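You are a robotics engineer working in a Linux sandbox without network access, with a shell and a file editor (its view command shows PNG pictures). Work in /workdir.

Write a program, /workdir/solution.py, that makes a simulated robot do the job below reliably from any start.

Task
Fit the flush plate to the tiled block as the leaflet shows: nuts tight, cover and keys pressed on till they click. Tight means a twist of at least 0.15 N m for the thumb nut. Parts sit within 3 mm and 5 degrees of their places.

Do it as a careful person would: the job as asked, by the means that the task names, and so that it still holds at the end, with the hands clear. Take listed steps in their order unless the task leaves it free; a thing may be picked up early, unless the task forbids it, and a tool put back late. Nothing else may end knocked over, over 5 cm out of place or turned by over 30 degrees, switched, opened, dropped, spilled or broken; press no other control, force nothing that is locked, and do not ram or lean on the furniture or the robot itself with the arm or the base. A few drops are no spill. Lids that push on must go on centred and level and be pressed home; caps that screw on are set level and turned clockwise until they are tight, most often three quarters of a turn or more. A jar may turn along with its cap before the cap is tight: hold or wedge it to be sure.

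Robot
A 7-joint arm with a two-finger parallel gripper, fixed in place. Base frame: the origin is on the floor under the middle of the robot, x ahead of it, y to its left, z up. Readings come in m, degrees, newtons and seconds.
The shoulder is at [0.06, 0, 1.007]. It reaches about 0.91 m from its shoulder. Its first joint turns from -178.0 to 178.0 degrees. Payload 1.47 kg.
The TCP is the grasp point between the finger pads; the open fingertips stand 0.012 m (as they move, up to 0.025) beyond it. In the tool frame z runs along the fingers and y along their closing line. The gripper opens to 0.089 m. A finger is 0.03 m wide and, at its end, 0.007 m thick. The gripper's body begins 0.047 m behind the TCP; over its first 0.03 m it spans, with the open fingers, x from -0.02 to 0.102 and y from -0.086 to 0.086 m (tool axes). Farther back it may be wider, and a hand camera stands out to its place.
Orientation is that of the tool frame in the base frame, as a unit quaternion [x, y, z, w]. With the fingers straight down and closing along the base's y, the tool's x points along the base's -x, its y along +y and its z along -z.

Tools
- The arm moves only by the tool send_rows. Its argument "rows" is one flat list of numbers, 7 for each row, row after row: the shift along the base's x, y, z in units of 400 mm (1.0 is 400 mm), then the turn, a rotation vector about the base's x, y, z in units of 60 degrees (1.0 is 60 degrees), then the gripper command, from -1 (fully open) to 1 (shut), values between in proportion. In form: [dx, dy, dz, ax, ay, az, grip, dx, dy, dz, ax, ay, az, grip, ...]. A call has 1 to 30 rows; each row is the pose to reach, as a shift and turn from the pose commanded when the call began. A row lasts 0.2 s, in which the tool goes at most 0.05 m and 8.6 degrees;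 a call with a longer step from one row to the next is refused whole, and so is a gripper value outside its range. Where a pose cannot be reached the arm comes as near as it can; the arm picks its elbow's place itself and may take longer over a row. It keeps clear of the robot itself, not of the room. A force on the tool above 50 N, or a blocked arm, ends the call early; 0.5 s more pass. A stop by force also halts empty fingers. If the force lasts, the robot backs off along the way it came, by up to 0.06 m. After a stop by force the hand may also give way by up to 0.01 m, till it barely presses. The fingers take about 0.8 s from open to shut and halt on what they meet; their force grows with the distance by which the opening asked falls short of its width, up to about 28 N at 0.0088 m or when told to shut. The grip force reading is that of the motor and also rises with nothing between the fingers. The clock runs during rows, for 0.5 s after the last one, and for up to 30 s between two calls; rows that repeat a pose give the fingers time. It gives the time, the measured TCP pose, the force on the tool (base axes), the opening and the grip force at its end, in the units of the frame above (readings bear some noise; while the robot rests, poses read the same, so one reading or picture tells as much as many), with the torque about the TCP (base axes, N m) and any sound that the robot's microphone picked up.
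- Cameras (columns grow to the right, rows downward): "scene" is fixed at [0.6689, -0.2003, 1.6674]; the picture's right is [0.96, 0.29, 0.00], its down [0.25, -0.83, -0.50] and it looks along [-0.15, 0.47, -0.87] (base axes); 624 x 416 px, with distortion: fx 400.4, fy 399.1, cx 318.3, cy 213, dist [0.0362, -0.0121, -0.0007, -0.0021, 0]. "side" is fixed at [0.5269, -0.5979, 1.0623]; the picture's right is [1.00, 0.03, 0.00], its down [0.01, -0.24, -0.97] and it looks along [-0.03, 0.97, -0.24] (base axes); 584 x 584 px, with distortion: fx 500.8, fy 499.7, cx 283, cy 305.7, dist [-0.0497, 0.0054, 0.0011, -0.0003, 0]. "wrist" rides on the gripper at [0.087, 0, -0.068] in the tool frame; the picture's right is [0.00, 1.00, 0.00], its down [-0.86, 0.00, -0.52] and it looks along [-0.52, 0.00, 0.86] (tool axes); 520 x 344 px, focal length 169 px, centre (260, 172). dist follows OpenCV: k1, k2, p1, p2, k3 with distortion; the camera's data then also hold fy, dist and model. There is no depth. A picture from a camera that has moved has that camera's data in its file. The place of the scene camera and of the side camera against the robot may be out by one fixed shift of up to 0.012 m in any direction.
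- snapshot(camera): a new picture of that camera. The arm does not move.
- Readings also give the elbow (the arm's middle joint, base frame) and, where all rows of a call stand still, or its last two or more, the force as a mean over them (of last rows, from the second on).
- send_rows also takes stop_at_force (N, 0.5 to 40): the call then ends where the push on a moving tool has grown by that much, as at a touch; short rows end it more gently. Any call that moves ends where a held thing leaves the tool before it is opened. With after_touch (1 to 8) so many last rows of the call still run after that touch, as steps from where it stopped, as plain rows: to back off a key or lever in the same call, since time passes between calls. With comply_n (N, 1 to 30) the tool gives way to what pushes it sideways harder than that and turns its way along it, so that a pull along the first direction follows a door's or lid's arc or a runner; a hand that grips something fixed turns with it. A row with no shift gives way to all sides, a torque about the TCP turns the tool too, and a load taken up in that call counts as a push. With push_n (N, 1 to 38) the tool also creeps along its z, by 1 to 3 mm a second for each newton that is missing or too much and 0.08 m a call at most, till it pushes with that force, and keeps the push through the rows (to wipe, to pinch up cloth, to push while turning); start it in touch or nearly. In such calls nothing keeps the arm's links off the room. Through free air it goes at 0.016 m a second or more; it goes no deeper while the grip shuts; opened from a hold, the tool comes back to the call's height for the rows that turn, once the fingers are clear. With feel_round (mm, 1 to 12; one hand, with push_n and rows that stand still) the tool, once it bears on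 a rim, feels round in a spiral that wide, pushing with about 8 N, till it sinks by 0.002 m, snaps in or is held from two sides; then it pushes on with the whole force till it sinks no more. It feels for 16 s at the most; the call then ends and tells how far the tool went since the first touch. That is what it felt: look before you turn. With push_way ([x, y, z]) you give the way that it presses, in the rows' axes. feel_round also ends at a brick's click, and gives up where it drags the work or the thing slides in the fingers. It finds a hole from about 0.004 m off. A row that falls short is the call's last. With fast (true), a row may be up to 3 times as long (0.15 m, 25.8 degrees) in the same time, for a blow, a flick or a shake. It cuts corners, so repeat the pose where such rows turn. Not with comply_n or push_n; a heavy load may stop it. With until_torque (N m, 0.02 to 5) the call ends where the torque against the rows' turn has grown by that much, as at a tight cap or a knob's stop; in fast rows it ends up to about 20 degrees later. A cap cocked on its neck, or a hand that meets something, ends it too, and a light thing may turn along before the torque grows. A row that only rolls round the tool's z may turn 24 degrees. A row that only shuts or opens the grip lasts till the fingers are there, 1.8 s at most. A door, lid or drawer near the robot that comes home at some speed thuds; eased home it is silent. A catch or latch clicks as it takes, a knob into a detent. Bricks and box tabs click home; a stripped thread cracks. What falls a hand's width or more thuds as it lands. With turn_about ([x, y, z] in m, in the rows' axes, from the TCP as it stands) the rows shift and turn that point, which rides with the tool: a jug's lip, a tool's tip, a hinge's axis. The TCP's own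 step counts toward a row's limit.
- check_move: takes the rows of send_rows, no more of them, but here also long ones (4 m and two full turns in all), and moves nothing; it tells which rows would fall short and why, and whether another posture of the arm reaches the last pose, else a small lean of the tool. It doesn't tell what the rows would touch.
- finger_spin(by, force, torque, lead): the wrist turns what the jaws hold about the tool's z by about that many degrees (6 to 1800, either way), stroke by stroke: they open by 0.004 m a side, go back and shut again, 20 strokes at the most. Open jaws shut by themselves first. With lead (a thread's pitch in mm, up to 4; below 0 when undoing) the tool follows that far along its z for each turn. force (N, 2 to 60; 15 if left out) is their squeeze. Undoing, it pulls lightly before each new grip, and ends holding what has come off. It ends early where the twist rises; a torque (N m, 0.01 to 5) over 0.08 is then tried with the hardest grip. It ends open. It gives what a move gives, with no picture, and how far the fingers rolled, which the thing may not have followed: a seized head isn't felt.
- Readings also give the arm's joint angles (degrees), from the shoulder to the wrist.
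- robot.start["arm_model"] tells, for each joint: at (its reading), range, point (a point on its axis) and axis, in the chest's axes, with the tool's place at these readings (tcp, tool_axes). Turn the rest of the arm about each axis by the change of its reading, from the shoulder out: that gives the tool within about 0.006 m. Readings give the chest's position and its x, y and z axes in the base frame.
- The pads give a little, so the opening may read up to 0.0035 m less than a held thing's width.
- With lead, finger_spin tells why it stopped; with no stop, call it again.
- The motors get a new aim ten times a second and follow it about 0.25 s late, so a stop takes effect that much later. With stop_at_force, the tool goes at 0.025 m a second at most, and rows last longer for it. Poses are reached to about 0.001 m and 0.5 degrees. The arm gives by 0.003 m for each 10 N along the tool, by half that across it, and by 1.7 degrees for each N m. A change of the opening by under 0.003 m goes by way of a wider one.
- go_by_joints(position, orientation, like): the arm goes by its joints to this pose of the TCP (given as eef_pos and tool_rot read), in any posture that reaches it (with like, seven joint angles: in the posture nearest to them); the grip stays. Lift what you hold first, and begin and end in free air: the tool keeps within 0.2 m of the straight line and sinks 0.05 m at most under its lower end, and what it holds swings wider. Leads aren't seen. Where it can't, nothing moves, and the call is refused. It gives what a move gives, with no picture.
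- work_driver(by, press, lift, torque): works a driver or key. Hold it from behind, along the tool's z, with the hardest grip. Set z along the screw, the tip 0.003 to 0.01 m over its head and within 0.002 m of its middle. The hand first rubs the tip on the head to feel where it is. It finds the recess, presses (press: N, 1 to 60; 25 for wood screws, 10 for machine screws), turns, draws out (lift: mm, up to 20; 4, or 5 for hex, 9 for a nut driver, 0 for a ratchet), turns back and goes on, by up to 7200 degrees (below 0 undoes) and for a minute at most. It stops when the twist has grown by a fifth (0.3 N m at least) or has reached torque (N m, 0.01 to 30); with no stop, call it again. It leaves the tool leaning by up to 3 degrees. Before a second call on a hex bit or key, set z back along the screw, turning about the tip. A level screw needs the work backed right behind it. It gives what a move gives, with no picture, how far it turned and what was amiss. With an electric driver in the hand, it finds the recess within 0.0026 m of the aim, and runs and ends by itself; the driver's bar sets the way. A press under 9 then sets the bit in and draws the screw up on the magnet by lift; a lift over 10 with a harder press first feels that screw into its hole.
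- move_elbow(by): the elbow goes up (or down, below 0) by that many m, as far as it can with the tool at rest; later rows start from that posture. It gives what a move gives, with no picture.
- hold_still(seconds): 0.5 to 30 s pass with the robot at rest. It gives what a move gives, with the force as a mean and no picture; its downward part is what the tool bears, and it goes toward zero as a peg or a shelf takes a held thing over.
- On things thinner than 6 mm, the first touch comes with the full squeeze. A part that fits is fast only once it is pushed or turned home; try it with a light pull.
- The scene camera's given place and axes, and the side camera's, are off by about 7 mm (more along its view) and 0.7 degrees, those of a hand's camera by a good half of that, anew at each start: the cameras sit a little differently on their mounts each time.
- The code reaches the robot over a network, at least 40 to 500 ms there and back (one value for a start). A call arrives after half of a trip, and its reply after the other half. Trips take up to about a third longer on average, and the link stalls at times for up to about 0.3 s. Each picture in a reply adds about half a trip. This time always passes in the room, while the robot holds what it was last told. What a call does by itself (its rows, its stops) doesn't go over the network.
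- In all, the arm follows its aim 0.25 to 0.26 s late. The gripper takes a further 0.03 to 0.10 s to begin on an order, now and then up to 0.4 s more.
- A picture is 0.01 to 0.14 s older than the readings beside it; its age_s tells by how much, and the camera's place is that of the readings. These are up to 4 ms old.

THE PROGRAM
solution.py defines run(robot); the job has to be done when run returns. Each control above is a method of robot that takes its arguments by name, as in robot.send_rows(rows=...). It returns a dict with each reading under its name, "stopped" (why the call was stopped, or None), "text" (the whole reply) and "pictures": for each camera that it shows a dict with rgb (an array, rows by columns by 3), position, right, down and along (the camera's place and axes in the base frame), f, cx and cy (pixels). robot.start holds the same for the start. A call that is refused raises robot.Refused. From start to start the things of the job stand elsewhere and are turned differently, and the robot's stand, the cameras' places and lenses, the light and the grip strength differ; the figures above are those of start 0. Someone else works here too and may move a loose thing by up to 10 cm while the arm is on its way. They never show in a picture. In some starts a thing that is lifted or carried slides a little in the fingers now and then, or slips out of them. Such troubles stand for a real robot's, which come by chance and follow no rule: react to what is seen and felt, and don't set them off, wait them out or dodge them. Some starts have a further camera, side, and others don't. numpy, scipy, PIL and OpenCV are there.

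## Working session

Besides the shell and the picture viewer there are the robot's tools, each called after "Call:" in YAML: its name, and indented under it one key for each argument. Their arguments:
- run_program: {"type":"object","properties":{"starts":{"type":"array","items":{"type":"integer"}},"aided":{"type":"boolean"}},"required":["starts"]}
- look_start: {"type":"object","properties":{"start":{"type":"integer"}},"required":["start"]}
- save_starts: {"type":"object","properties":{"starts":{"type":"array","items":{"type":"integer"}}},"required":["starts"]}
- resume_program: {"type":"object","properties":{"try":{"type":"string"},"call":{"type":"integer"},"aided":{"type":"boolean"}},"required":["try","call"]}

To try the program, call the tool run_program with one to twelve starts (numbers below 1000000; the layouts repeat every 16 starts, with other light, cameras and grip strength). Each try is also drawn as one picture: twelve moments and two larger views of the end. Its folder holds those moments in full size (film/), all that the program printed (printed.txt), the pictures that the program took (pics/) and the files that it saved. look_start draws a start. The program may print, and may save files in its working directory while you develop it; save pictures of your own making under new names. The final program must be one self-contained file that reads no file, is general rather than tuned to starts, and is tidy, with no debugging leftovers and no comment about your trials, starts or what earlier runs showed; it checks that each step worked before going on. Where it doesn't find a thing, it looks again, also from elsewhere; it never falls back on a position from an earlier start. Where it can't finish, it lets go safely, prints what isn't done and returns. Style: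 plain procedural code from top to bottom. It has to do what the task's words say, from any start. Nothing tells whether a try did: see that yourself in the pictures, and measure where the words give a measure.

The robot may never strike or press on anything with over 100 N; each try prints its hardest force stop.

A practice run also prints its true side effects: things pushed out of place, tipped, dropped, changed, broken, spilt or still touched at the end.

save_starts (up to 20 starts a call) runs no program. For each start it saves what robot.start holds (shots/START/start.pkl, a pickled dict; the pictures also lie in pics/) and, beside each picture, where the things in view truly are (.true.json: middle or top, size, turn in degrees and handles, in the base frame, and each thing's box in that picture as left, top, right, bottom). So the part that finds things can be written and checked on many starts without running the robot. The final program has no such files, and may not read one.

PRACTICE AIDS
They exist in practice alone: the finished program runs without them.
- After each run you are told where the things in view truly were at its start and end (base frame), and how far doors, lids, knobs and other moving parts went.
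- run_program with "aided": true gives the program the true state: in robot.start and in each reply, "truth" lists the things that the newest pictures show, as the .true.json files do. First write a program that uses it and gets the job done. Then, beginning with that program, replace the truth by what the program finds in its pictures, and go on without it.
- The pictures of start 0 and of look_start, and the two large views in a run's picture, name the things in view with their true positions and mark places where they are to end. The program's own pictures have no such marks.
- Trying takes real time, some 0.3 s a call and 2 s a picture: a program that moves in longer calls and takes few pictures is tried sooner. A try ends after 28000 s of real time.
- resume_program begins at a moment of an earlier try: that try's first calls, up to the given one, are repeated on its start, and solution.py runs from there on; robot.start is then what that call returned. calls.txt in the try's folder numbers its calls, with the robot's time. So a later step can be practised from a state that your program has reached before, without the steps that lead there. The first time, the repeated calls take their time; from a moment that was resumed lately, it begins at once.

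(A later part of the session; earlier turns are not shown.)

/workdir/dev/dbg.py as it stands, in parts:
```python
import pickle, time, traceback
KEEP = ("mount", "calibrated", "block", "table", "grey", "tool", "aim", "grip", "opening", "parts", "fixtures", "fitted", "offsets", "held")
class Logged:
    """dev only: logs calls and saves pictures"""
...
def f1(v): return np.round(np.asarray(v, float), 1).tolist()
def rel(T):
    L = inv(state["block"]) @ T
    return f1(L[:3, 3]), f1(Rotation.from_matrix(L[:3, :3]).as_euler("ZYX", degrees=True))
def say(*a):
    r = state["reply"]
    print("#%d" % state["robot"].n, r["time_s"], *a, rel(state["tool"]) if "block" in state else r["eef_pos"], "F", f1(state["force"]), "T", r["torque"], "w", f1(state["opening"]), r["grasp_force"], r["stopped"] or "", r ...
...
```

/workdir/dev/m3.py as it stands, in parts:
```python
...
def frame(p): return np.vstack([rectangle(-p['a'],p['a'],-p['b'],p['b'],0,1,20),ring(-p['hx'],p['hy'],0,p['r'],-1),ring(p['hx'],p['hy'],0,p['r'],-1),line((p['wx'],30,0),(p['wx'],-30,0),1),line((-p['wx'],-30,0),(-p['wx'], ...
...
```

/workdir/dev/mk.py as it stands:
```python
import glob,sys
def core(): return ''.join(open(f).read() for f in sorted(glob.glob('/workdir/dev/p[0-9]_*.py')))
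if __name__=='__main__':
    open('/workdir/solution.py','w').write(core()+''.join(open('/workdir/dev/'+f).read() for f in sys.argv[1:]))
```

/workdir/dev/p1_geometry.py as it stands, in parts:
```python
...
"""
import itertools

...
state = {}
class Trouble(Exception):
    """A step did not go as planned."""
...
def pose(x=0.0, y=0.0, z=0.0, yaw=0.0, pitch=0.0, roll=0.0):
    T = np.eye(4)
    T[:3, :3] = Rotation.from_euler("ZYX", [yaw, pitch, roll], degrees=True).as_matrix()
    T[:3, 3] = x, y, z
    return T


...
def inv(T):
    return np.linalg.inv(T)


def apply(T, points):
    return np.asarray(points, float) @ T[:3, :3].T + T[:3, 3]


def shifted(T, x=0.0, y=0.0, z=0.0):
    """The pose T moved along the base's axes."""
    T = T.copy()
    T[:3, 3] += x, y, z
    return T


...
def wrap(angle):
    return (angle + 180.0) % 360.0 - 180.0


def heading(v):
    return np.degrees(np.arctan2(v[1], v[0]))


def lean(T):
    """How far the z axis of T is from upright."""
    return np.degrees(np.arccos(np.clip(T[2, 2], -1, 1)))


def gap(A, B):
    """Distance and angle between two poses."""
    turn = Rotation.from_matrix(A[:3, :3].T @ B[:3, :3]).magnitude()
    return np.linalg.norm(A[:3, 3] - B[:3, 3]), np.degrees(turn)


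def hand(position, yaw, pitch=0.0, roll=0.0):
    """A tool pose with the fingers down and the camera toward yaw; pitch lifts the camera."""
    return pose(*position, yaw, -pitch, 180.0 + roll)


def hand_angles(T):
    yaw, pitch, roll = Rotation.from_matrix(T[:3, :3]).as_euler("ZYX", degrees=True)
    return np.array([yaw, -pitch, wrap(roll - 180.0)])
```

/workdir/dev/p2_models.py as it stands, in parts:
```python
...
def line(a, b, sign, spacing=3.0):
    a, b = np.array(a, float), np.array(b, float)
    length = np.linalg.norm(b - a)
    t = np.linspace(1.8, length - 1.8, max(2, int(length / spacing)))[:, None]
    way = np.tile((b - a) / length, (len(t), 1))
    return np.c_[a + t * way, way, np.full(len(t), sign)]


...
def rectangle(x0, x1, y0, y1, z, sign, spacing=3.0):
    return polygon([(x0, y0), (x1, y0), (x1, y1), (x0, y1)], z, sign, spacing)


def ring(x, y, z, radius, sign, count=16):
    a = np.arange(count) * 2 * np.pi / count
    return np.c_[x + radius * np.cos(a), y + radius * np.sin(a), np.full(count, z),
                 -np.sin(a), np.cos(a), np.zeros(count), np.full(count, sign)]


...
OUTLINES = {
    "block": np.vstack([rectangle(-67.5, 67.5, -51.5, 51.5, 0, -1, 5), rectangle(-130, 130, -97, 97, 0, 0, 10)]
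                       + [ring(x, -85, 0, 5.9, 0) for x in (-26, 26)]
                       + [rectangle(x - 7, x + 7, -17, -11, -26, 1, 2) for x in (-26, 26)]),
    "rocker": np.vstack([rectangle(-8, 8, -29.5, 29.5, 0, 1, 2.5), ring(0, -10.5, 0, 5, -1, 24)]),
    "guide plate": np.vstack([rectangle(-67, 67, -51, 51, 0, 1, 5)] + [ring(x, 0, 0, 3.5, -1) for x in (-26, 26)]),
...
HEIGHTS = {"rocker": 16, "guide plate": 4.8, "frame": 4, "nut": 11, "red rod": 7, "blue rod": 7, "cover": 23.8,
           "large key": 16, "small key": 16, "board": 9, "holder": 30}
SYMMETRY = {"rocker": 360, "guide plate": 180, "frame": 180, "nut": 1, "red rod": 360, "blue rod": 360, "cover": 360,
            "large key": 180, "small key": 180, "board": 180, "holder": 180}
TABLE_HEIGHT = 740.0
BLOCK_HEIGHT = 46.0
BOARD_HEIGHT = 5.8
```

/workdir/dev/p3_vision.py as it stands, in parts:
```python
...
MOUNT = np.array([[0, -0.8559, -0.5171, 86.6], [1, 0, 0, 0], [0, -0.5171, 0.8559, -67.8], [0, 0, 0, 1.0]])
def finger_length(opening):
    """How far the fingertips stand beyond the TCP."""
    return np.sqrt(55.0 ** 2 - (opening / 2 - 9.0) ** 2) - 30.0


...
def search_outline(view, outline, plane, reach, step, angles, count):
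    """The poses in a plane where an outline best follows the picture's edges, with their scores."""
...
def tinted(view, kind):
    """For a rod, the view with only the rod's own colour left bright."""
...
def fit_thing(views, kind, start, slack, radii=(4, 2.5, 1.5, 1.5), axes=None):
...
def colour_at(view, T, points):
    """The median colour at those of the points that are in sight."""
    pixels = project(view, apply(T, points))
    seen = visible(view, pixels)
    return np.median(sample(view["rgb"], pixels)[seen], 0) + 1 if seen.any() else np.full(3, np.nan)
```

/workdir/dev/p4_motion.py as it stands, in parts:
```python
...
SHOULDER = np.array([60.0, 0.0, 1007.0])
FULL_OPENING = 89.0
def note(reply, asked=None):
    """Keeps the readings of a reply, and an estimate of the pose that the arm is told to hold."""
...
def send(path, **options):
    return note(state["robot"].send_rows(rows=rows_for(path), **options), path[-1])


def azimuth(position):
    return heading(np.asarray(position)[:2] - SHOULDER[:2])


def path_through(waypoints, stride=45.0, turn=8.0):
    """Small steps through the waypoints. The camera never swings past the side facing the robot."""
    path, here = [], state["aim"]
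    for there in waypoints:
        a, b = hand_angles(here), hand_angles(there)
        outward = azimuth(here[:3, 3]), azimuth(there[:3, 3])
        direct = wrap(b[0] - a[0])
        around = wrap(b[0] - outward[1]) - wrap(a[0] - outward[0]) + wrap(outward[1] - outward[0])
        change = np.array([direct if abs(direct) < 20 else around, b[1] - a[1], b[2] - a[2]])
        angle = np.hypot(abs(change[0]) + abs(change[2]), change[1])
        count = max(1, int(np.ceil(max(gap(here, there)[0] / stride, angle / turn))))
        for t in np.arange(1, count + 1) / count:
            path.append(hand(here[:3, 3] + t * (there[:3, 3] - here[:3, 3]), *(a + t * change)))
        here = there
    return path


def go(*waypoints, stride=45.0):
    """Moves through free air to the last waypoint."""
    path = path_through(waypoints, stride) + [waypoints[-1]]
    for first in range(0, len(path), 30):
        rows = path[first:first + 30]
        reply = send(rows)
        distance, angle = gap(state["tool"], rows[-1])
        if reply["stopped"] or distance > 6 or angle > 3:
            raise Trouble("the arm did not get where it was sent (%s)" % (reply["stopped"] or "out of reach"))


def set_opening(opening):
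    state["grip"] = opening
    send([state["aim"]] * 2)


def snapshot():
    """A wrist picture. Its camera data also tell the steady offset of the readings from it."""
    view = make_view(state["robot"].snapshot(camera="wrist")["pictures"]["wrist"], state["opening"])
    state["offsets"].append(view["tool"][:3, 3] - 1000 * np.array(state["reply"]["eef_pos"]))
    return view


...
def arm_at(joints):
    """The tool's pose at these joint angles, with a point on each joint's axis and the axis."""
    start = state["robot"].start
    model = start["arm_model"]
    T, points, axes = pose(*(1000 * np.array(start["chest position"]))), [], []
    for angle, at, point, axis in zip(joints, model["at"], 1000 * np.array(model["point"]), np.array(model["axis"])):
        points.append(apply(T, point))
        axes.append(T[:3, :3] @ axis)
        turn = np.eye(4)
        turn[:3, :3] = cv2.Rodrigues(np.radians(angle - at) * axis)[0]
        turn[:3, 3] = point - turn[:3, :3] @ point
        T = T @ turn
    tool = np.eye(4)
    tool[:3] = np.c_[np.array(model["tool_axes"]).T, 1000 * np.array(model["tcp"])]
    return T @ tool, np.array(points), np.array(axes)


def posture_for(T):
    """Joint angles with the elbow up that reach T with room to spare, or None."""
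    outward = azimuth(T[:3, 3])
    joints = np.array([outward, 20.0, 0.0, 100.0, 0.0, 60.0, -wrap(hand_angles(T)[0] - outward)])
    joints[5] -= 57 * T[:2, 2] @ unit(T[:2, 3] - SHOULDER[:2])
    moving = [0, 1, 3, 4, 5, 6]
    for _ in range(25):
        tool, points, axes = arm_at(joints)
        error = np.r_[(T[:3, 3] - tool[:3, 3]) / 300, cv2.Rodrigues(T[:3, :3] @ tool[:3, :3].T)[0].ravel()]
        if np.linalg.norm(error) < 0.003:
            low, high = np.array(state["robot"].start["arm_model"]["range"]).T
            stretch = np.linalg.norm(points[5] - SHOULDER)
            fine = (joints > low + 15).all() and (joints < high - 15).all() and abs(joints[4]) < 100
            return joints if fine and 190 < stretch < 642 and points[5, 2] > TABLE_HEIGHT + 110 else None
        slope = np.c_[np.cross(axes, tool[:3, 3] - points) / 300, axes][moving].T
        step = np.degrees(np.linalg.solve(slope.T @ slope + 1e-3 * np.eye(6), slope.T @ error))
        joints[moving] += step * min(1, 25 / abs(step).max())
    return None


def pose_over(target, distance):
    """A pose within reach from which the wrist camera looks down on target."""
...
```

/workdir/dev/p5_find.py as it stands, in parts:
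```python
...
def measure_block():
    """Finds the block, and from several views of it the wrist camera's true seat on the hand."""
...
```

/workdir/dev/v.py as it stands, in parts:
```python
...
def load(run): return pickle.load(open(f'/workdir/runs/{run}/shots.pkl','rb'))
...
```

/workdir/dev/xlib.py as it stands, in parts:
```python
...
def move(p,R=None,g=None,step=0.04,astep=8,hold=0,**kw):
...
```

```bash
cd /workdir/dev; python3 - <<'EOF'
s=open('p4_motion.py').read()
i=s.index('def go(*way'); j=s.index('def set_opening')
s=s[:i]+'''def go(*waypoints, within=12.0, stride=45.0):
    """Moves through free air to the last waypoint, and corrects till the tool is that close to it."""
    path = path_through(waypoints, stride)
    for first in range(0, len(path), 30):
        rows = path[first:first + 30]
        reply = send(rows)
        distance, angle = gap(state["tool"], rows[-1])
        if reply["stopped"] or distance > 15 or angle > 4:
            raise Trouble("the arm did not get where it was sent (%s)" % (reply["stopped"] or "out of reach"))
    for _ in range(4):
        if gap(state["tool"], path[-1])[0] > within:
            send([shifted(path[-1], *(state["aim"][:3, 3] - state["tool"][:3, 3]))])


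def feel_to(T, force, **options):
    """Moves in short steps toward T; tells whether a touch of that force ended the move."""
    return bool(send(path_through([T], 4.0)[:30], stop_at_force=force, **options)["stopped"])


'''+s[j:]
s=s.replace('''    state["grip"] = opening
    send([state["aim"]] * 2)''','''    state["grip"] = opening
    send([state["aim"]])''')
open('p4_motion.py','w').write(s)

s=open('p2_models.py').read()
s=s.replace('''TABLE_HEIGHT = 740.0''','''# The room that a thing takes up, as boxes: from and to in x, in y and in z.
BOXES = {
    "block": [(-130, -62, -97, 97, -46, 0), (62, 130, -97, 97, -46, 0), (-62, 62, -97, -46, -46, 0),
              (-62, 62, 46, 97, -46, 0), (-62, 62, -46, 46, -46, -26), (-41, 41, 20, 40, -46, -10),
              (-85, -79, -3, 3, 0, 13), (79, 85, -3, 3, 0, 13)],
    "board": [(-135, 135, -142.5, 142.5, -9, -3.2), (-135, -131, -142.5, 142.5, -9, 0), (131, 135, -142.5, 142.5, -9, 0),
              (-135, 135, -142.5, -138.5, -9, 0), (-135, 135, 138.5, 142.5, -9, 0)],
    "holder": [(-33, 33, -11, 11, -30, 0)],
    "rocker": [(-8, 8, -29.5, 29.5, -16, 0), (-15, 15, 16.5, 22.5, -11, -5)],
    "guide plate": [(-67, 67, -51, 51, -4.8, 0), (-5, 5, -20, 20, 0, 11)],
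    "frame": [(-105.6, 105.6, -68, 68, -4, 0), (-50, 50, -54, -42, 0, 11), (-50, 50, 42, 54, 0, 11)],
    "nut": [(-11, 11, -11, 11, -11, 0)],
    "red rod": [(-7, 7, -7, 7, -7, 7), (-3, 3, 7, 35, -3, 3)],
    "cover": [(-110, -55, -72.5, 72.5, -23.8, 0), (47, 110, -72.5, 72.5, -23.8, 0), (-2.8, 9, -33, 33, -23.8, 0),
              (-55, 47, -72.5, -32.5, -23.8, 0), (-55, 47, 32.5, 72.5, -23.8, 0)],
    "large key": [(-25.5, 25.5, -32, 32, -16, 0)],
    "small key": [(-18.5, 18.5, -32, 32, -16, 0)],
}
BOXES["blue rod"] = BOXES["red rod"]
TABLE_HEIGHT = 740.0''')
open('p2_models.py','w').write(s)
EOF
cat > p6_parts.py <<'EOF'
def poses_of(kind):
    return [thing["pose"] for thing in state["things"] if thing["kind"] == kind and thing["pose"] is not None]


def floor_at(position):
    """The height of what a thing at this place lies on."""
    supports = [(state["block"], (130, 97), BLOCK_HEIGHT)] + [(T, (133, 140), BOARD_HEIGHT) for T in poses_of("board")]
    for T, half, height in supports:
        if (abs(apply(inv(T), position)[:2]) < half).all():
            return state["table"] + height
    return state["table"]


def looks_like(view, kind, T):
    """Whether the colours at this pose are those of that kind of thing."""
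    def colour(points):
        return colour_at(view, T, points[:, :3]) / state["grey"]

    if kind.endswith("rod"):
        inside = np.vstack([ring(0, 0, 0, 2, 0, 6), line((0, 9, 0), (0, 30, 0), 0)])[:, :3]
        around = rectangle(-14, 14, -14, 42, 0, 0)[:, :3]
        view = tinted(view, kind)
        return colour_at(view, T, inside)[0] > 35 and colour_at(view, T, around)[0] < 15
    if kind == "nut":
        top, around = colour(ring(0, 0, 0, 7.5, 0)), colour(ring(0, 0, -5, 21, 0))
        return top.max() < 1.35 * top.min() and top.mean() < 1.6 and abs(around - top).max() > 0.12
    if kind == "rocker" or kind.endswith("key"):
        y = -10.5 if kind == "rocker" else 0
        body, dot = colour(line((0, 14, 0), (0, 28, 0), 0)), colour(ring(0, y, 0, 2, 0))
        return body.max() < 1.35 * body.min() and body.mean() > 1.1 and dot.mean() < 0.9 * body.mean()
    if kind == "board":
        felt = colour(rectangle(-126, 126, -133, 133, -3, 0, 10))
        return felt[1] > 1.1 * felt[0]
    if kind == "holder":
        top = colour(rectangle(-12, 12, -6, 6, 0, 0))
        return top[0] > 1.12 * top[2]
    return True


def spot(view, kind, middle, reach):
    """Things of this kind that lie within reach of middle in the view, each with its merit."""
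    size = np.linalg.norm(OUTLINES[kind][:, :2], axis=1).max()
    step = max(1.5, reach / 140, size / 45)
    plane = pose(*middle[:2], floor_at(middle) + HEIGHTS[kind])
    angles = np.arange(0, SYMMETRY[kind], min(10, 150 * step / size))
    found, eye = [], view["camera"][:3, 3]
    for score, T in search_outline(tinted(view, kind), OUTLINES[kind], plane, (reach + size,) * 2, step, angles, 4):
        if score < 0.4:
            break
        floor = state["table"] if kind == "board" else floor_at(T[:3, 3])
        T[:3, 3] += (T[:3, 3] - eye) * (floor + HEIGHTS[kind] - T[2, 3]) / (T[2, 3] - eye[2])
        fits = [fit_thing([view], kind, start, (4, 4, 0.3, 0, 0, 0 if kind == "nut" else 6), axes=pose(*T[:3, 3]))
                for start in ([T, T @ pose(yaw=180)] if kind in ("cover", "rocker") else [T])]
        T, quality = max(fits, key=lambda fit: fit[1])
        if score + quality > 1.3 and looks_like(view, kind, T):
            found.append(((score + quality) / 2, T))
    return found


def assign(things, found):
    """Gives each of the things one of the poses found, the best first, that no twin of it has."""
    for thing in things:
        thing["pose"] = None
    for thing in things:
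        taken = poses_of(thing["kind"])
        apart = 200 if thing["kind"] == "board" else 14
        free = [one for one in found if all(gap(one[1], T)[0] > apart for T in taken)]
        if free:
            thing["pose"] = max(free, key=lambda one: one[0])[1]


def survey(places):
    """Looks down on these places of the table and finds all that is not yet fitted."""
    views = []
    for x, y in places:
        middle = apply(state["block"], (x, y, -BLOCK_HEIGHT))
        travel(pose_over(middle, 280))
        views.append((snapshot(), middle))
    for kind in ["board"] + [kind for kind in HEIGHTS if kind != "board"]:
        things = [thing for thing in state["things"] if thing["kind"] == kind and not thing["fitted"]]
        if things:
            assign(things, [one for view, middle in views for one in spot(view, kind, middle, 280)])


def locate(thing):
    """Looks down on the thing, and for it if it is no longer there; gives the view."""
    for places in (None, SURVEY, SECOND_SURVEY):
        if places:
            survey(places)
        for _ in range(2):
            if thing["pose"] is None:
                break
            middle = thing["pose"][:3, 3]
            travel(pose_over(np.r_[middle[:2], state["table"]], 225))
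            view = snapshot()
            found = spot(view, thing["kind"], middle, 130)
            assign([thing], [(merit - gap(T, thing["pose"])[0] / 400, T) for merit, T in found])
            if thing["pose"] is not None and np.linalg.norm(thing["pose"][:3, 3] - middle) < 40:
                return view
    raise Trouble("the %s was not found" % thing["kind"])


EOF
cat > p7_plan.py <<'EOF'
# ---------------------------------------------------------------- planning a grip

SURVEY = [(-300, -110), (-60, -150), (160, -90), (420, -110)]
SECOND_SURVEY = [(480, 20), (300, -190), (150, 40), (0, -20), (-150, 20), (-200, -190), (-420, -60)]


def box_points(box, spacing):
    counts = [int(np.ceil((high - low) / spacing)) + 1 for low, high in zip(box[::2], box[1::2])]
    grid = np.stack(np.meshgrid(*[np.linspace(*ends) for ends in zip(box[::2], box[1::2], counts)]), -1).reshape(-1, 3)
    return grid[((grid == box[::2]) | (grid == box[1::2])).any(1)]


@functools.cache
def hand_points(opening):
    """Points on the fingers, the gripper's body, the camera and the wrist, in the tool's frame."""
    tip = finger_length(opening)
    profile = ((0, 7), (5, 7.7), (10, 8.3), (16, 9), (23, 10), (31, 11), (39, 12), (46, 19), (53, 26), (60, 33))
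    fingers = [(x, side * (opening / 2 + y), tip - s) for side in (-1, 1) for x in range(-15, 16, 5)
               for s, outer in profile for y in (0, outer)]
    span = opening / 2 + 42
    boxes = [(-25, 27, -span, span, -77, -45), (-38, 38, -55, 55, -150, -70), (-57, 0, -35, 35, -123, -83),
             (27, 76, -50, 50, -100, -58), (76, 112, -50, 50, -110, -74), (-48, 48, -48, 48, -300, -150)]
    return np.vstack([fingers] + [box_points(box, 25) for box in boxes])


def obstacles(but=None):
    """All known boxes in the room: their frames' inverses, their low and their high corners."""
    block = state["block"]
    placed = [(block, box) for box in BOXES["block"] + [(-900, 900, -400, 500, -90, -BLOCK_HEIGHT)]]
    placed.append((block @ pose(0, 165, -BLOCK_HEIGHT, roll=-20), (-230, 250, 0, 200, -50, 285)))
    placed += [(thing["pose"], box) for thing in state["things"] if thing is not but and thing["pose"] is not None
               for box in BOXES[thing["kind"]]]
    corners = np.array([box for _, box in placed], float)
    return np.array([inv(T) for T, _ in placed]), corners[:, ::2], corners[:, 1::2]


def clearance(points, boxes):
    """The least distance of the points from the boxes. Room above a box counts four times."""
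    frames, low, high = boxes
    local = np.einsum("bij,nj->nbi", frames[:, :3, :3], points[points[:, 2] < state["table"] + 290], optimize=True)
    outside = np.maximum(low - frames[:, :3, 3] - local, local + frames[:, :3, 3] - high)
    outside *= np.where(abs(frames[:, :3, 2]) > 0.9, 4, 1)
    return (np.linalg.norm(np.maximum(outside, 0), axis=2) + np.minimum(outside.max(2), 0)).min(initial=99)


def grip_at(x, y, z, low, yaw, pitch, width, cost=0.0):
    """A grip in the part's frame: the pads centre on (x, y, z), and reach down to the height low."""
    p, depth = np.radians(abs(pitch)), z - low
    back = depth * np.tan(p)
    ahead = min(depth / max(np.tan(p), 1e-6), 30 / np.cos(p) - back)
    side = 1 if pitch >= 0 else -1
    corner = apply(pose(x, y, low, yaw), (-side * (ahead - back) / 2, 0, 0))
    T = hand((0, 0, 0), yaw, pitch)
    return {"pose": shifted(T, *(corner - apply(T, (-15 * side, 0, finger_length(width))))), "width": width,
            "cost": cost + abs(pitch) / 8}


def grips_for(kind, final):
    """The ways to hold a part: those that can fit it if final, else all that can move it."""
    slight = (0, 10, -10, 18, -18)
    pitches = slight if final else slight + (28, -28, 40)
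    if kind == "rocker":
        return [grip_at(0, y, -5, -13, yaw, pitch, 16, abs(y + 9) / 10) for yaw in (90, -90) for pitch in pitches
                for y in ((-9, -13) if final else (-9, -18, -2))]
    if kind == "guide plate":
        return [grip_at(0, 0, 8, 1.6, yaw, pitch, 10) for yaw in (90, -90) for pitch in slight]
    if kind == "frame":
        return [grip_at(0, y, 8, 1.6, yaw, pitch, 12) for y in (-48, 48) for yaw in (0, 180) for pitch in slight]
    if kind == "nut":
        return [grip_at(0, 0, -3, -9, yaw, pitch, 24) for yaw in range(0, 360, 20) for pitch in ((0,) if final else (0, 18, 28, 40))]
    if kind == "cover":
        return [grip_at(3.1, 0, -4, -12, yaw, pitch, 11.8) for yaw in (90, -90) for pitch in slight]
    if kind.endswith("key"):
        across = 51 if kind == "large key" else 37
        return [grip_at(0, 0, -2, -7 if final else -12, yaw, pitch, 64 if yaw % 180 == 0 else across)
                for yaw in (0, 90, 180, -90) for pitch in ((0,) if final else pitches)]
    if final:
        return [grip_at(0, -5 if pitch > -20 else 0, 0, -5.5, -90, pitch, 14, abs(pitch + 18) / 4) for pitch in (-12, -18, -24, -30)]
    return [grip_at(0, y, 0, low, yaw, pitch, 14 if y < 20 else 6, (y >= 20) + abs(low + 5.5))
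            for yaw in (90, -90) for pitch in pitches for y in (0, -12, 12, 23, 33, 42) for low in (-5.5, -3)]


def posture_cost(T, width, gaps, boxes):
    """How awkward it is to have the hand at T, with the best of these gaps between pad and part."""
    room, spare = max((min(clearance(apply(T, hand_points(width + 2 * spare)), boxes), 6) + 0.6 * spare, spare) for spare in gaps)
    room -= 0.6 * spare
    turned = abs(wrap(hand_angles(T)[0] - azimuth(T[:3, 3])))
    if room < 1 or turned > 160:
        return np.inf, spare
    return 12 / room + 6 / spare + (turned / 90) ** 2, spare


def plan_move(thing, goals, final):
    """The best grip with which the thing can be taken and brought to one of the goals, or None."""
    boxes, options = obstacles(thing), []
    for grip in grips_for(thing["kind"], final):
        cost, spare = posture_cost(thing["pose"] @ grip["pose"], grip["width"], (2.5, 4, 6), boxes)
        if cost < np.inf and posture_for(thing["pose"] @ grip["pose"]) is not None:
            for goal, extra in goals:
                there, _ = posture_cost(goal @ grip["pose"], grip["width"], (2,), boxes)
                options.append(dict(grip, goal=goal, spare=spare, cost=grip["cost"] + cost + there + extra))
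    for option in sorted(options, key=lambda option: option["cost"]):
        if option["cost"] < np.inf and posture_for(option["goal"] @ option["pose"]) is not None:
            return option
    return None


def free_spots(thing):
    """Free places on the boards where the thing can be set down, the roomiest first."""
    boxes, spots = obstacles(thing), []
    for board in poses_of("board"):
        for x, y in itertools.product(range(-90, 91, 20), range(-100, 101, 20)):
            place = apply(board, (x, y, 0))
            reach = np.linalg.norm(place[:2] - SHOULDER[:2])
            if 330 < reach < 640:
                room = min(clearance(place[None] + (0, 0, 30), boxes) + 99, free_radius(place, thing), 90)
                spots.append((abs(reach - 470) / 15 + np.linalg.norm(place - state["block"][:3, 3]) / 40 - room, place))
    return [place for _, place in sorted(spots, key=lambda spot: spot[0])]


def free_radius(place, but):
    """How far it is from a place to the nearest thing that stands up from the boards."""
    others = [(state["block"], "block")] + [(thing["pose"], thing["kind"]) for thing in state["things"]
                                            if thing is not but and thing["pose"] is not None and thing["kind"] != "board"]
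    return min(np.linalg.norm(np.maximum(0, np.maximum(box[:4:2] - local, local - box[1:4:2])))
               for T, kind in others for local in [apply(inv(T), place)[:2]] for box in np.array(BOXES[kind]))


def plan_staging(thing, goals):
    """A move to a free spot from which the thing can then be taken to one of the goals."""
    kind, stops = thing["kind"], []
    for place in free_spots(thing)[:40:8]:
        for yaw in range(0, 360, 45 if kind != "nut" else 30):
            stop = pose(*place[:2], state["table"] + BOARD_HEIGHT + HEIGHTS[kind], azimuth(place) + yaw)
            onward = plan_move(dict(thing, pose=stop), goals, True) if goals else {"cost": 0}
            if onward:
                stops.append((stop, onward["cost"]))
        plan = plan_move(thing, stops, False)
        if plan:
            return plan
    raise Trouble("there is no way to grip the %s" % kind)


def lowest(T):
    """The height of the lowest point of the hand, and of what it holds, with the tool at T."""
    points = hand_points(round(state["opening"]))
    if state["held"]:
        thing, seat = state["held"]
        points = np.vstack([points] + [apply(seat, box_points(box, 300)) for box in BOXES[thing["kind"]]])
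    return apply(T, points)[:, 2].min()


def travel(T, within=12.0):
    """Goes up clear of everything on the table, across, and down to T."""
    level = 16 + max([state["block"][2, 3] + 13] + [apply(thing["pose"], box_points(box, 300))[:, 2].max()
                                                     for thing in state["things"] if thing["fitted"] for box in BOXES[thing["kind"]]])
    here = state["aim"]
    up = shifted(here, z=max(0, level - lowest(here)))
    over = shifted(T, z=max(0, level - lowest(T)))
    across = [shifted(step, z=max(0, level - lowest(step))) for step in path_through([over], start=up)]
    go(*[up][:int(gap(up, here)[0] > 1)], *across, *[T][:int(gap(over, T)[0] > 1)], within=within)


EOF
python3 - <<'EOF'
s=open('p4_motion.py').read()
s=s.replace('def path_through(waypoints, stride=45.0, turn=8.0):','def path_through(waypoints, stride=45.0, turn=8.0, start=None):').replace('path, here = [], state["aim"]','path, here = [], state["aim"] if start is None else start')
open('p4_motion.py','w').write(s)
s=open('p1_geometry.py').read()
s=s.replace('import itertools','import functools\nimport itertools')
open('p1_geometry.py','w').write(s)
s=open('p7_plan.py').read()
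s=s.replace('boxes, spots = obstacles(thing), []','spots = []').replace('min(clearance(place[None] + (0, 0, 30), boxes) + 99, free_radius(place, thing), 90)','min(free_radius(place, thing), 90)')
s=s.replace('if thing is not but and thing["pose"] is not None\n               for box','if thing is not but and thing["pose"] is not None\n               for box')
open('p7_plan.py','w').write(s)
EOF
```

```text
(no output)
```

```bash
cd /workdir/dev; python3 - <<'EOF'
s=open('p7_plan.py').read()
s=s.replace('''def plan_move(thing, goals, final):
    """The best grip with which the thing can be taken and brought to one of the goals, or None."""''','''def plan_move(thing, start, goals, final):
    """The best grip with which the thing can be brought from start to one of the goals, or None."""''')
s=s.replace('posture_cost(thing["pose"] @ grip["pose"]','posture_cost(start @ grip["pose"]').replace('posture_for(thing["pose"] @ grip["pose"])','posture_for(start @ grip["pose"])')
s=s.replace('plan_move(dict(thing, pose=stop), goals, True)','plan_move(thing, stop, goals, True)').replace('plan_move(thing, stops, False)','plan_move(thing, thing["pose"], stops, False)')
s=s.replace('options.append(dict(grip, goal=goal, spare=spare,','options.append(dict(grip, goal=goal, spare=spare, final=final,')
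s=s.replace('''    for option in sorted(options, key=lambda option: option["cost"]):''','''    for option in sorted(options, key=lambda option: option["cost"]):''')
s=s.replace("range(0, 360, 45 if kind != \"nut\" else 30)","range(0, 360, 45)")
open('p7_plan.py','w').write(s)
s=open('p4_motion.py').read()
s=s.replace('''    start = state["robot"].start
    model = start["arm_model"]
    T, points, axes = pose(*(1000 * np.array(start["chest position"]))), [], []''','''    model = state["arm"]
    T, points, axes = state["chest"], [], []''').replace('state["robot"].start["arm_model"]["range"]','state["arm"]["range"]')
open('p4_motion.py','w').write(s)
EOF
cat > p8_work.py <<'EOF'
# ---------------------------------------------------------------- taking and placing

def choose_plan(thing, goals):
    return plan_move(thing, thing["pose"], goals, True) or plan_staging(thing, goals)


def hover(thing, plan):
    """Brings the open hand to just over the place where it is to grip."""
    state["grip"] = plan["width"] + 2 * plan["spare"]
    target = shifted(thing["pose"] @ plan["pose"], z=28)
    if gap(state["aim"], target)[0] < 8 and gap(state["aim"], target)[1] < 10:
        go(target, within=1.0)
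    else:
        travel(target, within=2.5)


def take(thing, goals):
    """Finds the thing, measures it from two sides and grips it; gives the plan that it follows."""
    kind = thing["kind"]
    state["grip"] = FULL_OPENING
    views = [locate(thing)]
    hover(thing, choose_plan(thing, goals))
    views.append(snapshot())
    slack = (3, 3, 4, 8, 0, 4) if kind.endswith("rod") else (3, 3, 2, 2, 2, 0 if kind == "nut" else 3)
    T, quality = fit_thing(views, kind, thing["pose"], slack, (8, 5, 3, 2, 1.5, 1.5), thing["pose"])
    trace("refit", kind, T, quality, fit_thing(views[1:], kind, T, (0.01,) * 6, (1.5, 1.5))[1])
    if quality < 0.5:
        raise Trouble("the %s is not where it was" % kind)
    thing["pose"] = T if lean(T) > 3 else pose(*T[:3, 3], heading(T[:, 0]))
    plan = choose_plan(thing, goals)
    trace("plan", {k: v for k, v in plan.items() if k not in ("pose", "goal")}, f1(hand_angles(plan["pose"])), f1(plan["pose"][:3, 3]), plan["goal"])
    hover(thing, plan)
    target = thing["pose"] @ plan["pose"]
    go(shifted(target, z=17), within=0.7, stride=6)
    feel_to(target, 5)
    trace("down", target)
    if gap(state["tool"], target)[0] > 2.5:
        raise Trouble("the fingers met something beside the %s" % kind)
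    set_opening(0)
    trace("shut")
    if not -4.5 < state["opening"] - plan["width"] < 2:
        raise Trouble("the fingers did not close on the %s" % kind)
    seat = inv(plan["pose"])
    x, _, z = (inv(state["tool"]) @ thing["pose"] - seat)[:3, 3]
    state["held"] = thing, shifted(seat, x, 0, z)
    return plan


def check_hold():
    """Measures how the held thing sits in the fingers."""
    thing, seat = state["held"]
    view = snapshot()
    start = view["tool"] @ seat
    axes = view["tool"] @ pose(*seat[:3, 3])
    T, quality = fit_thing([view], thing["kind"], start, (2, 0.5, 2, 0.5, 2, 0.5), (8, 5, 3, 2, 1.5, 1.5), axes)
    D = inv(axes) @ T @ inv(start) @ axes
    trace("hold", T, "q %.2f" % quality, "d", f1(D[:3, 3]), f1(Rotation.from_matrix(D[:3, :3]).as_rotvec(degrees=True)))
    return view


def held_pose():
    return state["tool"] @ state["held"][1]


def let_go(spare=2.0):
    thing, _ = state["held"]
    thing["pose"] = held_pose()
    set_opening(state["width"] + 2 * spare)
    state["held"] = None
    go(shifted(state["aim"], z=25), stride=9)


def lower(goal, height):
    """Carries the held thing to that height over its goal, then lowers it till it bears."""
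    go(shifted(state["aim"], z=12), stride=6)
    check_hold()
    travel(shifted(goal, z=height + 6) @ inv(state["held"][1]), within=1.5)
    check_hold()
    go(shifted(goal, z=height) @ inv(state["held"][1]), within=0.4, stride=4)
    trace("over", held_pose())
    feel_to(shifted(goal, z=-2) @ inv(state["held"][1]), 5)
    trace("lowered", held_pose())


def bring(thing, goals, height):
    while True:
        plan = take(thing, goals)
        state["width"] = plan["width"]
        lower(plan["goal"], height if plan["final"] else 8)
        if plan["final"]:
            return plan
        let_go(3)


def seats(kind, x):
    B = state["block"]
    if kind.endswith("rod"):
        return [(B @ pose(x, 0, 25, 180 + yaw, 0, -90), abs(yaw) / 40) for yaw in (0, 25, -25, 50, -50, 75, -75)]
    y, z = {"rocker": (10.5, -10), "guide plate": (0, 0), "frame": (0, 4), "nut": (0, 15), "cover": (0, 24),
            "large key": (0, 34), "small key": (0, 34)}[kind]
    return [(B @ pose(x, y, z, yaw), 0) for yaw in range(0, 360, max(30, SYMMETRY[kind]))]


def set_up(robot):
    start = robot.start
    kinds = ["board", "board", "holder", "rocker", "rocker", "guide plate", "frame", "nut", "nut", "red rod", "blue rod",
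             "cover", "large key", "small key"]
    state.update(robot=robot, arm=start["arm_model"], chest=pose(*(1000 * np.array(start["chest position"]))), mount=MOUNT,
                 calibrated=False, grip=FULL_OPENING, offsets=[np.zeros(3)], held=None,
                 things=[{"kind": kind, "pose": None, "fitted": False} for kind in kinds])
    note(start)


EOF
python3 - <<'EOF'
s=open('dbg.py').read()
s=s.replace('"parts", "fixtures", "fitted", "offsets", "held")','"things", "offsets", "held", "arm", "chest")')
i=s.index('def say(')
s=s[:i]+'''def trace(*a):
    r = state["reply"]
    a = [("%s %s" % rel(x)) if isinstance(x, np.ndarray) and x.shape == (4, 4) else round(float(x), 2) if isinstance(x, (float, np.floating)) else x for x in a]
    print("#%d %.0fs" % (state["robot"].n, r["time_s"]), *a, "| tcp", rel(state["tool"])[0] if "block" in state else r["eef_pos"], "F", f1(state["force"]), "w", f1(state["opening"]), r["stopped"] or "", r.get("sound", ""), flush=True)
def truth(name):
    for t in state.get("truth") or []:
        if name in t["name"]:
            c = 1000 * np.array(t["centre"]) + np.mean(state["offsets"], 0)
            print("   truth", t["name"], f1(apply(inv(state["block"]), c)), "yaw", f1(wrap(t["yaw"] - heading(state["block"][:, 0]))), "tilt", t["tilt"], "z", f1(1000 * np.array(t["foot_top_z"]) - 786), {k: v for k, v in t.items() if k not in ("name", "centre", "yaw", "tilt", "foot_top_z", "size")})
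def save(label):
    d = {k: v for k, v in state.items() if k not in ("robot", "reply")}; d["n"] = state["robot"].n
    pickle.dump(d, open("state_%s_%d.pkl" % (label, d["n"]), "wb"))
def begin(robot, resume=None):
    robot = Logged(robot)
    if resume:
        state.update(pickle.load(open("/workdir/runs/" + resume, "rb")), robot=robot); robot.n = state["n"]
        aim = state["aim"]
        note(robot.start if "eef_pos" in robot.start else robot.hold_still(seconds=0.5), aim)
    else:
        set_up(robot)
'''
open('dbg.py','w').write(s)
EOF
cat > x4.py <<'EOF'
def run(robot):
    begin(robot)
    trace("block q", measure_block())
    survey(SURVEY)
    for t in state["things"]: print(t["kind"], rel(t["pose"]) if t["pose"] is not None else None)
    for i, x, h, name in ((3, -26, 22, "rocker"), (4, 26, 22, "rocker"), (5, 0, 10, "guide"), (6, 0, 18, "frame")):
        t = state["things"][i]; state["tag"] = t["kind"]
        bring(t, seats(t["kind"], x), h); save("low")
        let_go(); t["fitted"] = True; save("done")
        v = snapshot(); trace("placed", *fit_thing([v], t["kind"], t["pose"], (2, 2, 2, 2, 2, 2))); truth(name)
EOF
python3 mk.py dbg.py x4.py
```

```text
(no output)
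```

Call:
run_program:
  starts: [16,18]
  aided: true

```text
start 16: the program ran to its end; ended at 155 s after 118 calls; force stops 0; side effects: none; picture: runs/012_start16/film.png
truly, at the start (base frame, m): rocker middle [0.312, 0.517, 0.754], turned -143.0 degrees; push rod middle [0.778, 0.007, 0.747], turned -49.0 degrees; rocker middle [0.314, 0.367, 0.748], turned -150.0 degrees; push rod middle [0.7, -0.053, 0.747], turned -172.0 degrees; guide plate middle [0.177, 0.606, 0.754], turned -48.0 degrees; mounting frame middle [0.322, 0.659, 0.753], turned -48.0 degrees; thumb nut middle [0.839, 0.133, 0.745], turned -125.0 degrees; thumb nut middle [0.478, 0.161, 0.745], turned -78.0 degrees; cover plate middle [0.728, 0.233, 0.758], turned -45.0 degrees; large flush key middle [0.413, 0.263, 0.748], turned -126.0 degrees; small flush key middle [0.664, 0.067, 0.754], turned 81.0 degrees; rocker board middle [0.276, 0.618, 0.744], turned -48.0 degrees; tiled block middle [0.491, 0.414, 0.769], turned -45.0 degrees
truly, at the end (base frame, m): rocker middle [0.481, 0.439, 0.768], turned -44.0 degrees; push rod middle [0.778, 0.007, 0.747], turned -49.0 degrees; rocker middle [0.517, 0.402, 0.768], turned -45.0 degrees; push rod middle [0.7, -0.053, 0.747], turned -172.0 degrees; guide plate middle [0.492, 0.413, 0.789], turned -45.0 degrees; mounting frame middle [0.49, 0.414, 0.793], turned 135.0 degrees; thumb nut middle [0.839, 0.133, 0.745], turned -125.0 degrees; thumb nut middle [0.478, 0.161, 0.745], turned -78.0 degrees; cover plate middle [0.728, 0.233, 0.758], turned -45.0 degrees; large flush key middle [0.413, 0.263, 0.748], turned -126.0 degrees; small flush key middle [0.664, 0.067, 0.754], turned 81.0 degrees; tiled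 block middle [0.491, 0.414, 0.769], turned -45.0 degrees; flush plate leaflet middle [0.676, 0.655, 0.873], turned -48.0 degrees; rocker board middle [0.276, 0.618, 0.744], turned -48.0 degrees; key board middle [0.686, 0.191, 0.758], turned -45.0 degrees
, 0.1, -0.3] w 22.4  
#72 105s plan {'width': 10, 'cost': np.float64(8.168531518299323), 'spare': 6, 'final': True} [-90.0, -0.0, 0.0] [0.0, 0.0, 26.5] [0.0, 0.0, 0.0] [180.0, 0.0, 0.0] | tcp [-357.8, -86.2, 20.1] F [-0.1, 0.1, -0.3] w 22.4  
#77 110s down [-358.6, -86.3, -9.6] [87.2, 0.0, 180.0] | tcp [-358.3, -86.5, -9.9] F [0.3, 0.1, -0.3] w 22.2  
#78 112s shut | tcp [-358.3, -86.5, -9.9] F [0.1, -0.1, 0.1] w 10.2  
#80 113s hold [-357.6, -86.8, -23.6] [177.3, -0.1, 0.0] q 0.98 d [0.1, 0.0, -0.3] [0.2, 0.1, -0.0] | tcp [-357.7, -87.2, 2.5] F [-0.4, -0.3, -0.3] w 10.2  
#82 116s hold [-1.9, -0.0, 15.5] [180.0, -0.2, -0.3] q 1.00 d [0.1, -0.0, -0.2] [0.2, 0.0, -0.0] | tcp [-1.4, -0.4, 41.7] F [-0.2, -0.6, -1.1] w 10.2  
#87 120s over [0.5, 0.0, 11.5] [-180.0, -0.0, -0.3] | tcp [0.5, -0.3, 37.7] F [-0.7, -0.7, -0.6] w 10.2  
#88 122s lowered [0.7, -0.5, -0.9] [-180.0, 0.0, -0.1] | tcp [0.7, -0.8, 25.3] F [-1.1, 0.9, 2.3] w 10.2  
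#91 124s placed [0.7, -0.7, -1.0] [-180.0, -0.2, -0.2] 1.0 | tcp [-0.3, -0.7, 50.0] F [0.6, -0.1, 0.2] w 14.2  
   truth guide plate [0.9, -0.0, 2.8] yaw -0.0 tilt 0 z [-5.0, 11.0] {}
#96 131s refit frame [-293.4, 53.7, -36.6] [177.1, 0.0, -0.1] 1.0 1.0 | tcp [-295.9, 5.8, 18.7] F [1.1, -0.4, -0.6] w 24.2  
#96 131s plan {'width': 12, 'cost': np.float64(9.448909015559916), 'spare': 6, 'final': True} [0.0, -0.0, 0.0] [0.0, 48.0, 26.5] [0.0, 0.0, 4.0] [-0.0, 0.0, 0.0] | tcp [-295.9, 5.8, 18.7] F [1.1, -0.4, -0.6] w 24.2  
#103 138s down [-295.8, 5.8, -10.0] [177.1, 0.0, 180.0] | tcp [-296.0, 5.5, -9.0] F [0.0, -0.5, 0.9] w 24.2  
#104 139s shut | tcp [-296.0, 5.5, -8.9] F [-0.2, -0.1, -0.1] w 12.0  
#106 140s hold [-293.8, 54.6, -24.3] [177.2, 0.1, 0.1] q 0.98 d [0.1, 0.9, -0.4] [0.1, 0.1, -0.0] | tcp [-296.4, 5.6, 3.1] F [0.3, -0.7, -0.4] w 12.0  
#109 146s hold [-0.1, -0.8, 28.6] [0.2, 0.1, -0.4] q 0.90 d [0.3, 0.9, -0.3] [-0.1, -0.1, -0.0] | tcp [-0.1, 48.1, 55.5] F [-0.1, -0.2, -1.2] w 12.0  
#114 151s over [0.0, 0.3, 22.1] [0.2, 0.0, -0.3] | tcp [-0.0, 48.4, 49.6] F [0.1, 0.7, -0.1] w 12.0  
#115 153s lowered [-1.0, 0.3, 3.7] [-0.1, 0.1, -0.1] | tcp [-0.8, 48.3, 31.3] F [0.1, -1.3, -1.2] w 12.0 stopped in row 5: the force on the tool changed by as much as was asked; the commanded pose now lies on the row's line, as far along as the tool got 
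#118 155s placed [-0.7, -0.5, 3.3] [-0.1, 0.1, -0.4] 0.94 | tcp [0.3, 47.1, 57.1] F [-0.1, -1.0, -0.1] w 16.3  
   truth mounting frame [-1.2, -0.7, 6.8] yaw 180.0 tilt 0 z [0.0, 15.0] {}

start 18: the program ran to its end; ended at 165 s after 130 calls; force stops 0; side effects: none; picture: runs/012_start18/film.png
truly, at the start (base frame, m): rocker middle [0.145, 0.494, 0.748], turned 10.0 degrees; push rod middle [0.593, 0.12, 0.753], turned 169.0 degrees; rocker middle [0.272, 0.431, 0.748], turned 86.0 degrees; push rod middle [0.494, 0.122, 0.747], turned 115.0 degrees; guide plate middle [0.117, 0.645, 0.754], turned -45.0 degrees; mounting frame middle [0.259, 0.704, 0.753], turned -45.0 degrees; thumb nut middle [0.398, 0.234, 0.745], turned 176.0 degrees; thumb nut middle [0.57, 0.084, 0.745], turned -67.0 degrees; cover plate middle [0.693, 0.269, 0.758], turned -45.0 degrees; large flush key middle [0.528, 0.228, 0.754], turned -45.0 degrees; small flush key middle [0.582, 0.175, 0.754], turned -45.0 degrees; rocker board middle [0.215, 0.66, 0.744], turned -45.0 degrees
truly, at the end (base frame, m): rocker middle [0.446, 0.475, 0.768], turned -45.0 degrees; push rod middle [0.593, 0.12, 0.753], turned 169.0 degrees; rocker middle [0.482, 0.438, 0.768], turned -45.0 degrees; push rod middle [0.494, 0.122, 0.747], turned 115.0 degrees; guide plate middle [0.457, 0.449, 0.789], turned -45.0 degrees; mounting frame middle [0.456, 0.449, 0.793], turned -45.0 degrees; thumb nut middle [0.398, 0.234, 0.745], turned 176.0 degrees; thumb nut middle [0.57, 0.084, 0.745], turned -67.0 degrees; cover plate middle [0.693, 0.269, 0.758], turned -45.0 degrees; large flush key middle [0.528, 0.228, 0.754], turned -45.0 degrees; small flush key middle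 [0.582, 0.175, 0.754], turned -45.0 degrees; tiled block middle [0.456, 0.449, 0.769], turned -45.0 degrees; key board middle [0.651, 0.226, 0.758], turned -45.0 degrees; rocker board middle [0.215, 0.66, 0.744], turned -45.0 degrees; flush plate leaflet middle [0.659, 0.676, 0.873], turned -55.0 degrees
, 0.2] w 21.7  
#81 116s plan {'width': 10, 'cost': np.float64(9.612516264236788), 'spare': 6, 'final': True} [-90.0, -0.0, 0.0] [0.0, 0.0, 26.5] [0.0, 0.0, 0.0] [180.0, 0.0, 0.0] | tcp [-378.4, -102.4, 18.1] F [0.3, 0.4, 0.2] w 21.7  
#88 123s down [-378.3, -101.8, -9.6] [89.7, 0.0, 180.0] | tcp [-378.6, -102.5, -10.2] F [0.8, -1.0, 0.7] w 21.7  
#89 124s shut | tcp [-378.7, -102.3, -10.2] F [0.1, 0.2, 1.6] w 9.9  
#91 125s hold [-377.1, -101.3, -23.4] [179.5, 0.1, 0.2] q 1.00 d [0.2, 0.2, -0.2] [0.2, -0.2, -0.1] | tcp [-377.9, -102.2, 2.4] F [-0.1, 0.8, -1.3] w 9.9  
#93 128s hold [-0.5, -0.9, 16.0] [179.8, -0.0, 0.3] q 1.00 d [0.2, 0.2, -0.2] [0.2, -0.2, -0.1] | tcp [-0.7, -1.6, 42.0] F [-0.5, 0.1, -0.2] w 9.9  
#98 133s over [-0.2, 0.3, 9.2] [179.8, 0.2, 0.1] | tcp [-0.3, -0.1, 35.0] F [-0.2, -0.8, 0.2] w 9.9  
#99 134s lowered [0.6, -0.4, -0.3] [-180.0, 0.3, -0.0] | tcp [0.5, -0.9, 25.5] F [-0.8, 1.0, -1.0] w 9.9  
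#102 136s placed [0.9, 0.1, -1.3] [179.9, -0.4, -0.2] 1.0 | tcp [0.5, -0.1, 50.1] F [-0.8, 0.8, 0.3] w 14.2  
   truth guide plate [0.4, 0.6, 3.0] yaw 0.0 tilt 0 z [-5.0, 11.0] {}
#107 143s refit frame [-319.6, 41.0, -36.1] [179.6, -0.1, 0.2] 0.95 1.0 | tcp [-320.8, -7.4, 18.3] F [-0.2, 0.0, -0.2] w 23.7  
#107 143s plan {'width': 12, 'cost': np.float64(9.33546204553311), 'spare': 6, 'final': True} [0.0, -0.0, 0.0] [0.0, 48.0, 26.5] [0.0, 0.0, 4.0] [180.0, 0.0, 0.0] | tcp [-320.8, -7.4, 18.3] F [-0.2, 0.0, -0.2] w 23.7  
#114 150s down [-319.9, -7.0, -9.6] [179.6, 0.0, 180.0] | tcp [-320.1, -6.4, -9.9] F [0.3, 0.0, -0.6] w 23.7  
#115 151s shut | tcp [-319.9, -6.4, -9.8] F [-0.2, 0.2, -0.0] w 12.1  
#117 152s hold [-320.4, 42.9, -23.1] [179.4, 0.4, 0.1] q 0.78 d [0.2, 1.0, -0.4] [-0.1, -0.3, 0.1] | tcp [-320.8, -6.0, 2.7] F [0.0, -0.8, -0.9] w 12.1  
#121 157s hold [0.9, 0.7, 28.6] [179.8, -0.1, -0.7] q 0.79 d [0.3, 0.9, -0.1] [-0.5, -0.1, 0.2] | tcp [1.2, -48.3, 54.4] F [-0.2, -0.5, -0.4] w 12.1  
#126 161s over [0.3, 0.2, 22.7] [180.0, -0.2, -0.3] | tcp [0.3, -48.0, 48.7] F [0.4, -0.5, -0.8] w 12.1  
#127 163s lowered [0.5, -0.1, 16.1] [180.0, -0.1, -0.3] | tcp [0.5, -48.3, 42.0] F [-0.9, -0.4, 0.5] w 12.1 stopped in row 4: the force on the tool changed by as much as was asked; the commanded pose now lies on the row's line, as far along as the tool got 
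#130 165s placed [0.9, 1.8, 15.4] [-179.8, -0.6, 0.6] 0.49 | tcp [-0.2, -46.6, 67.6] F [-0.6, -0.1, 0.2] w 16.5  
   truth mounting frame [-0.3, -0.1, 7.0] yaw 0.0 tilt 0 z [0.0, 15.0] {}
```

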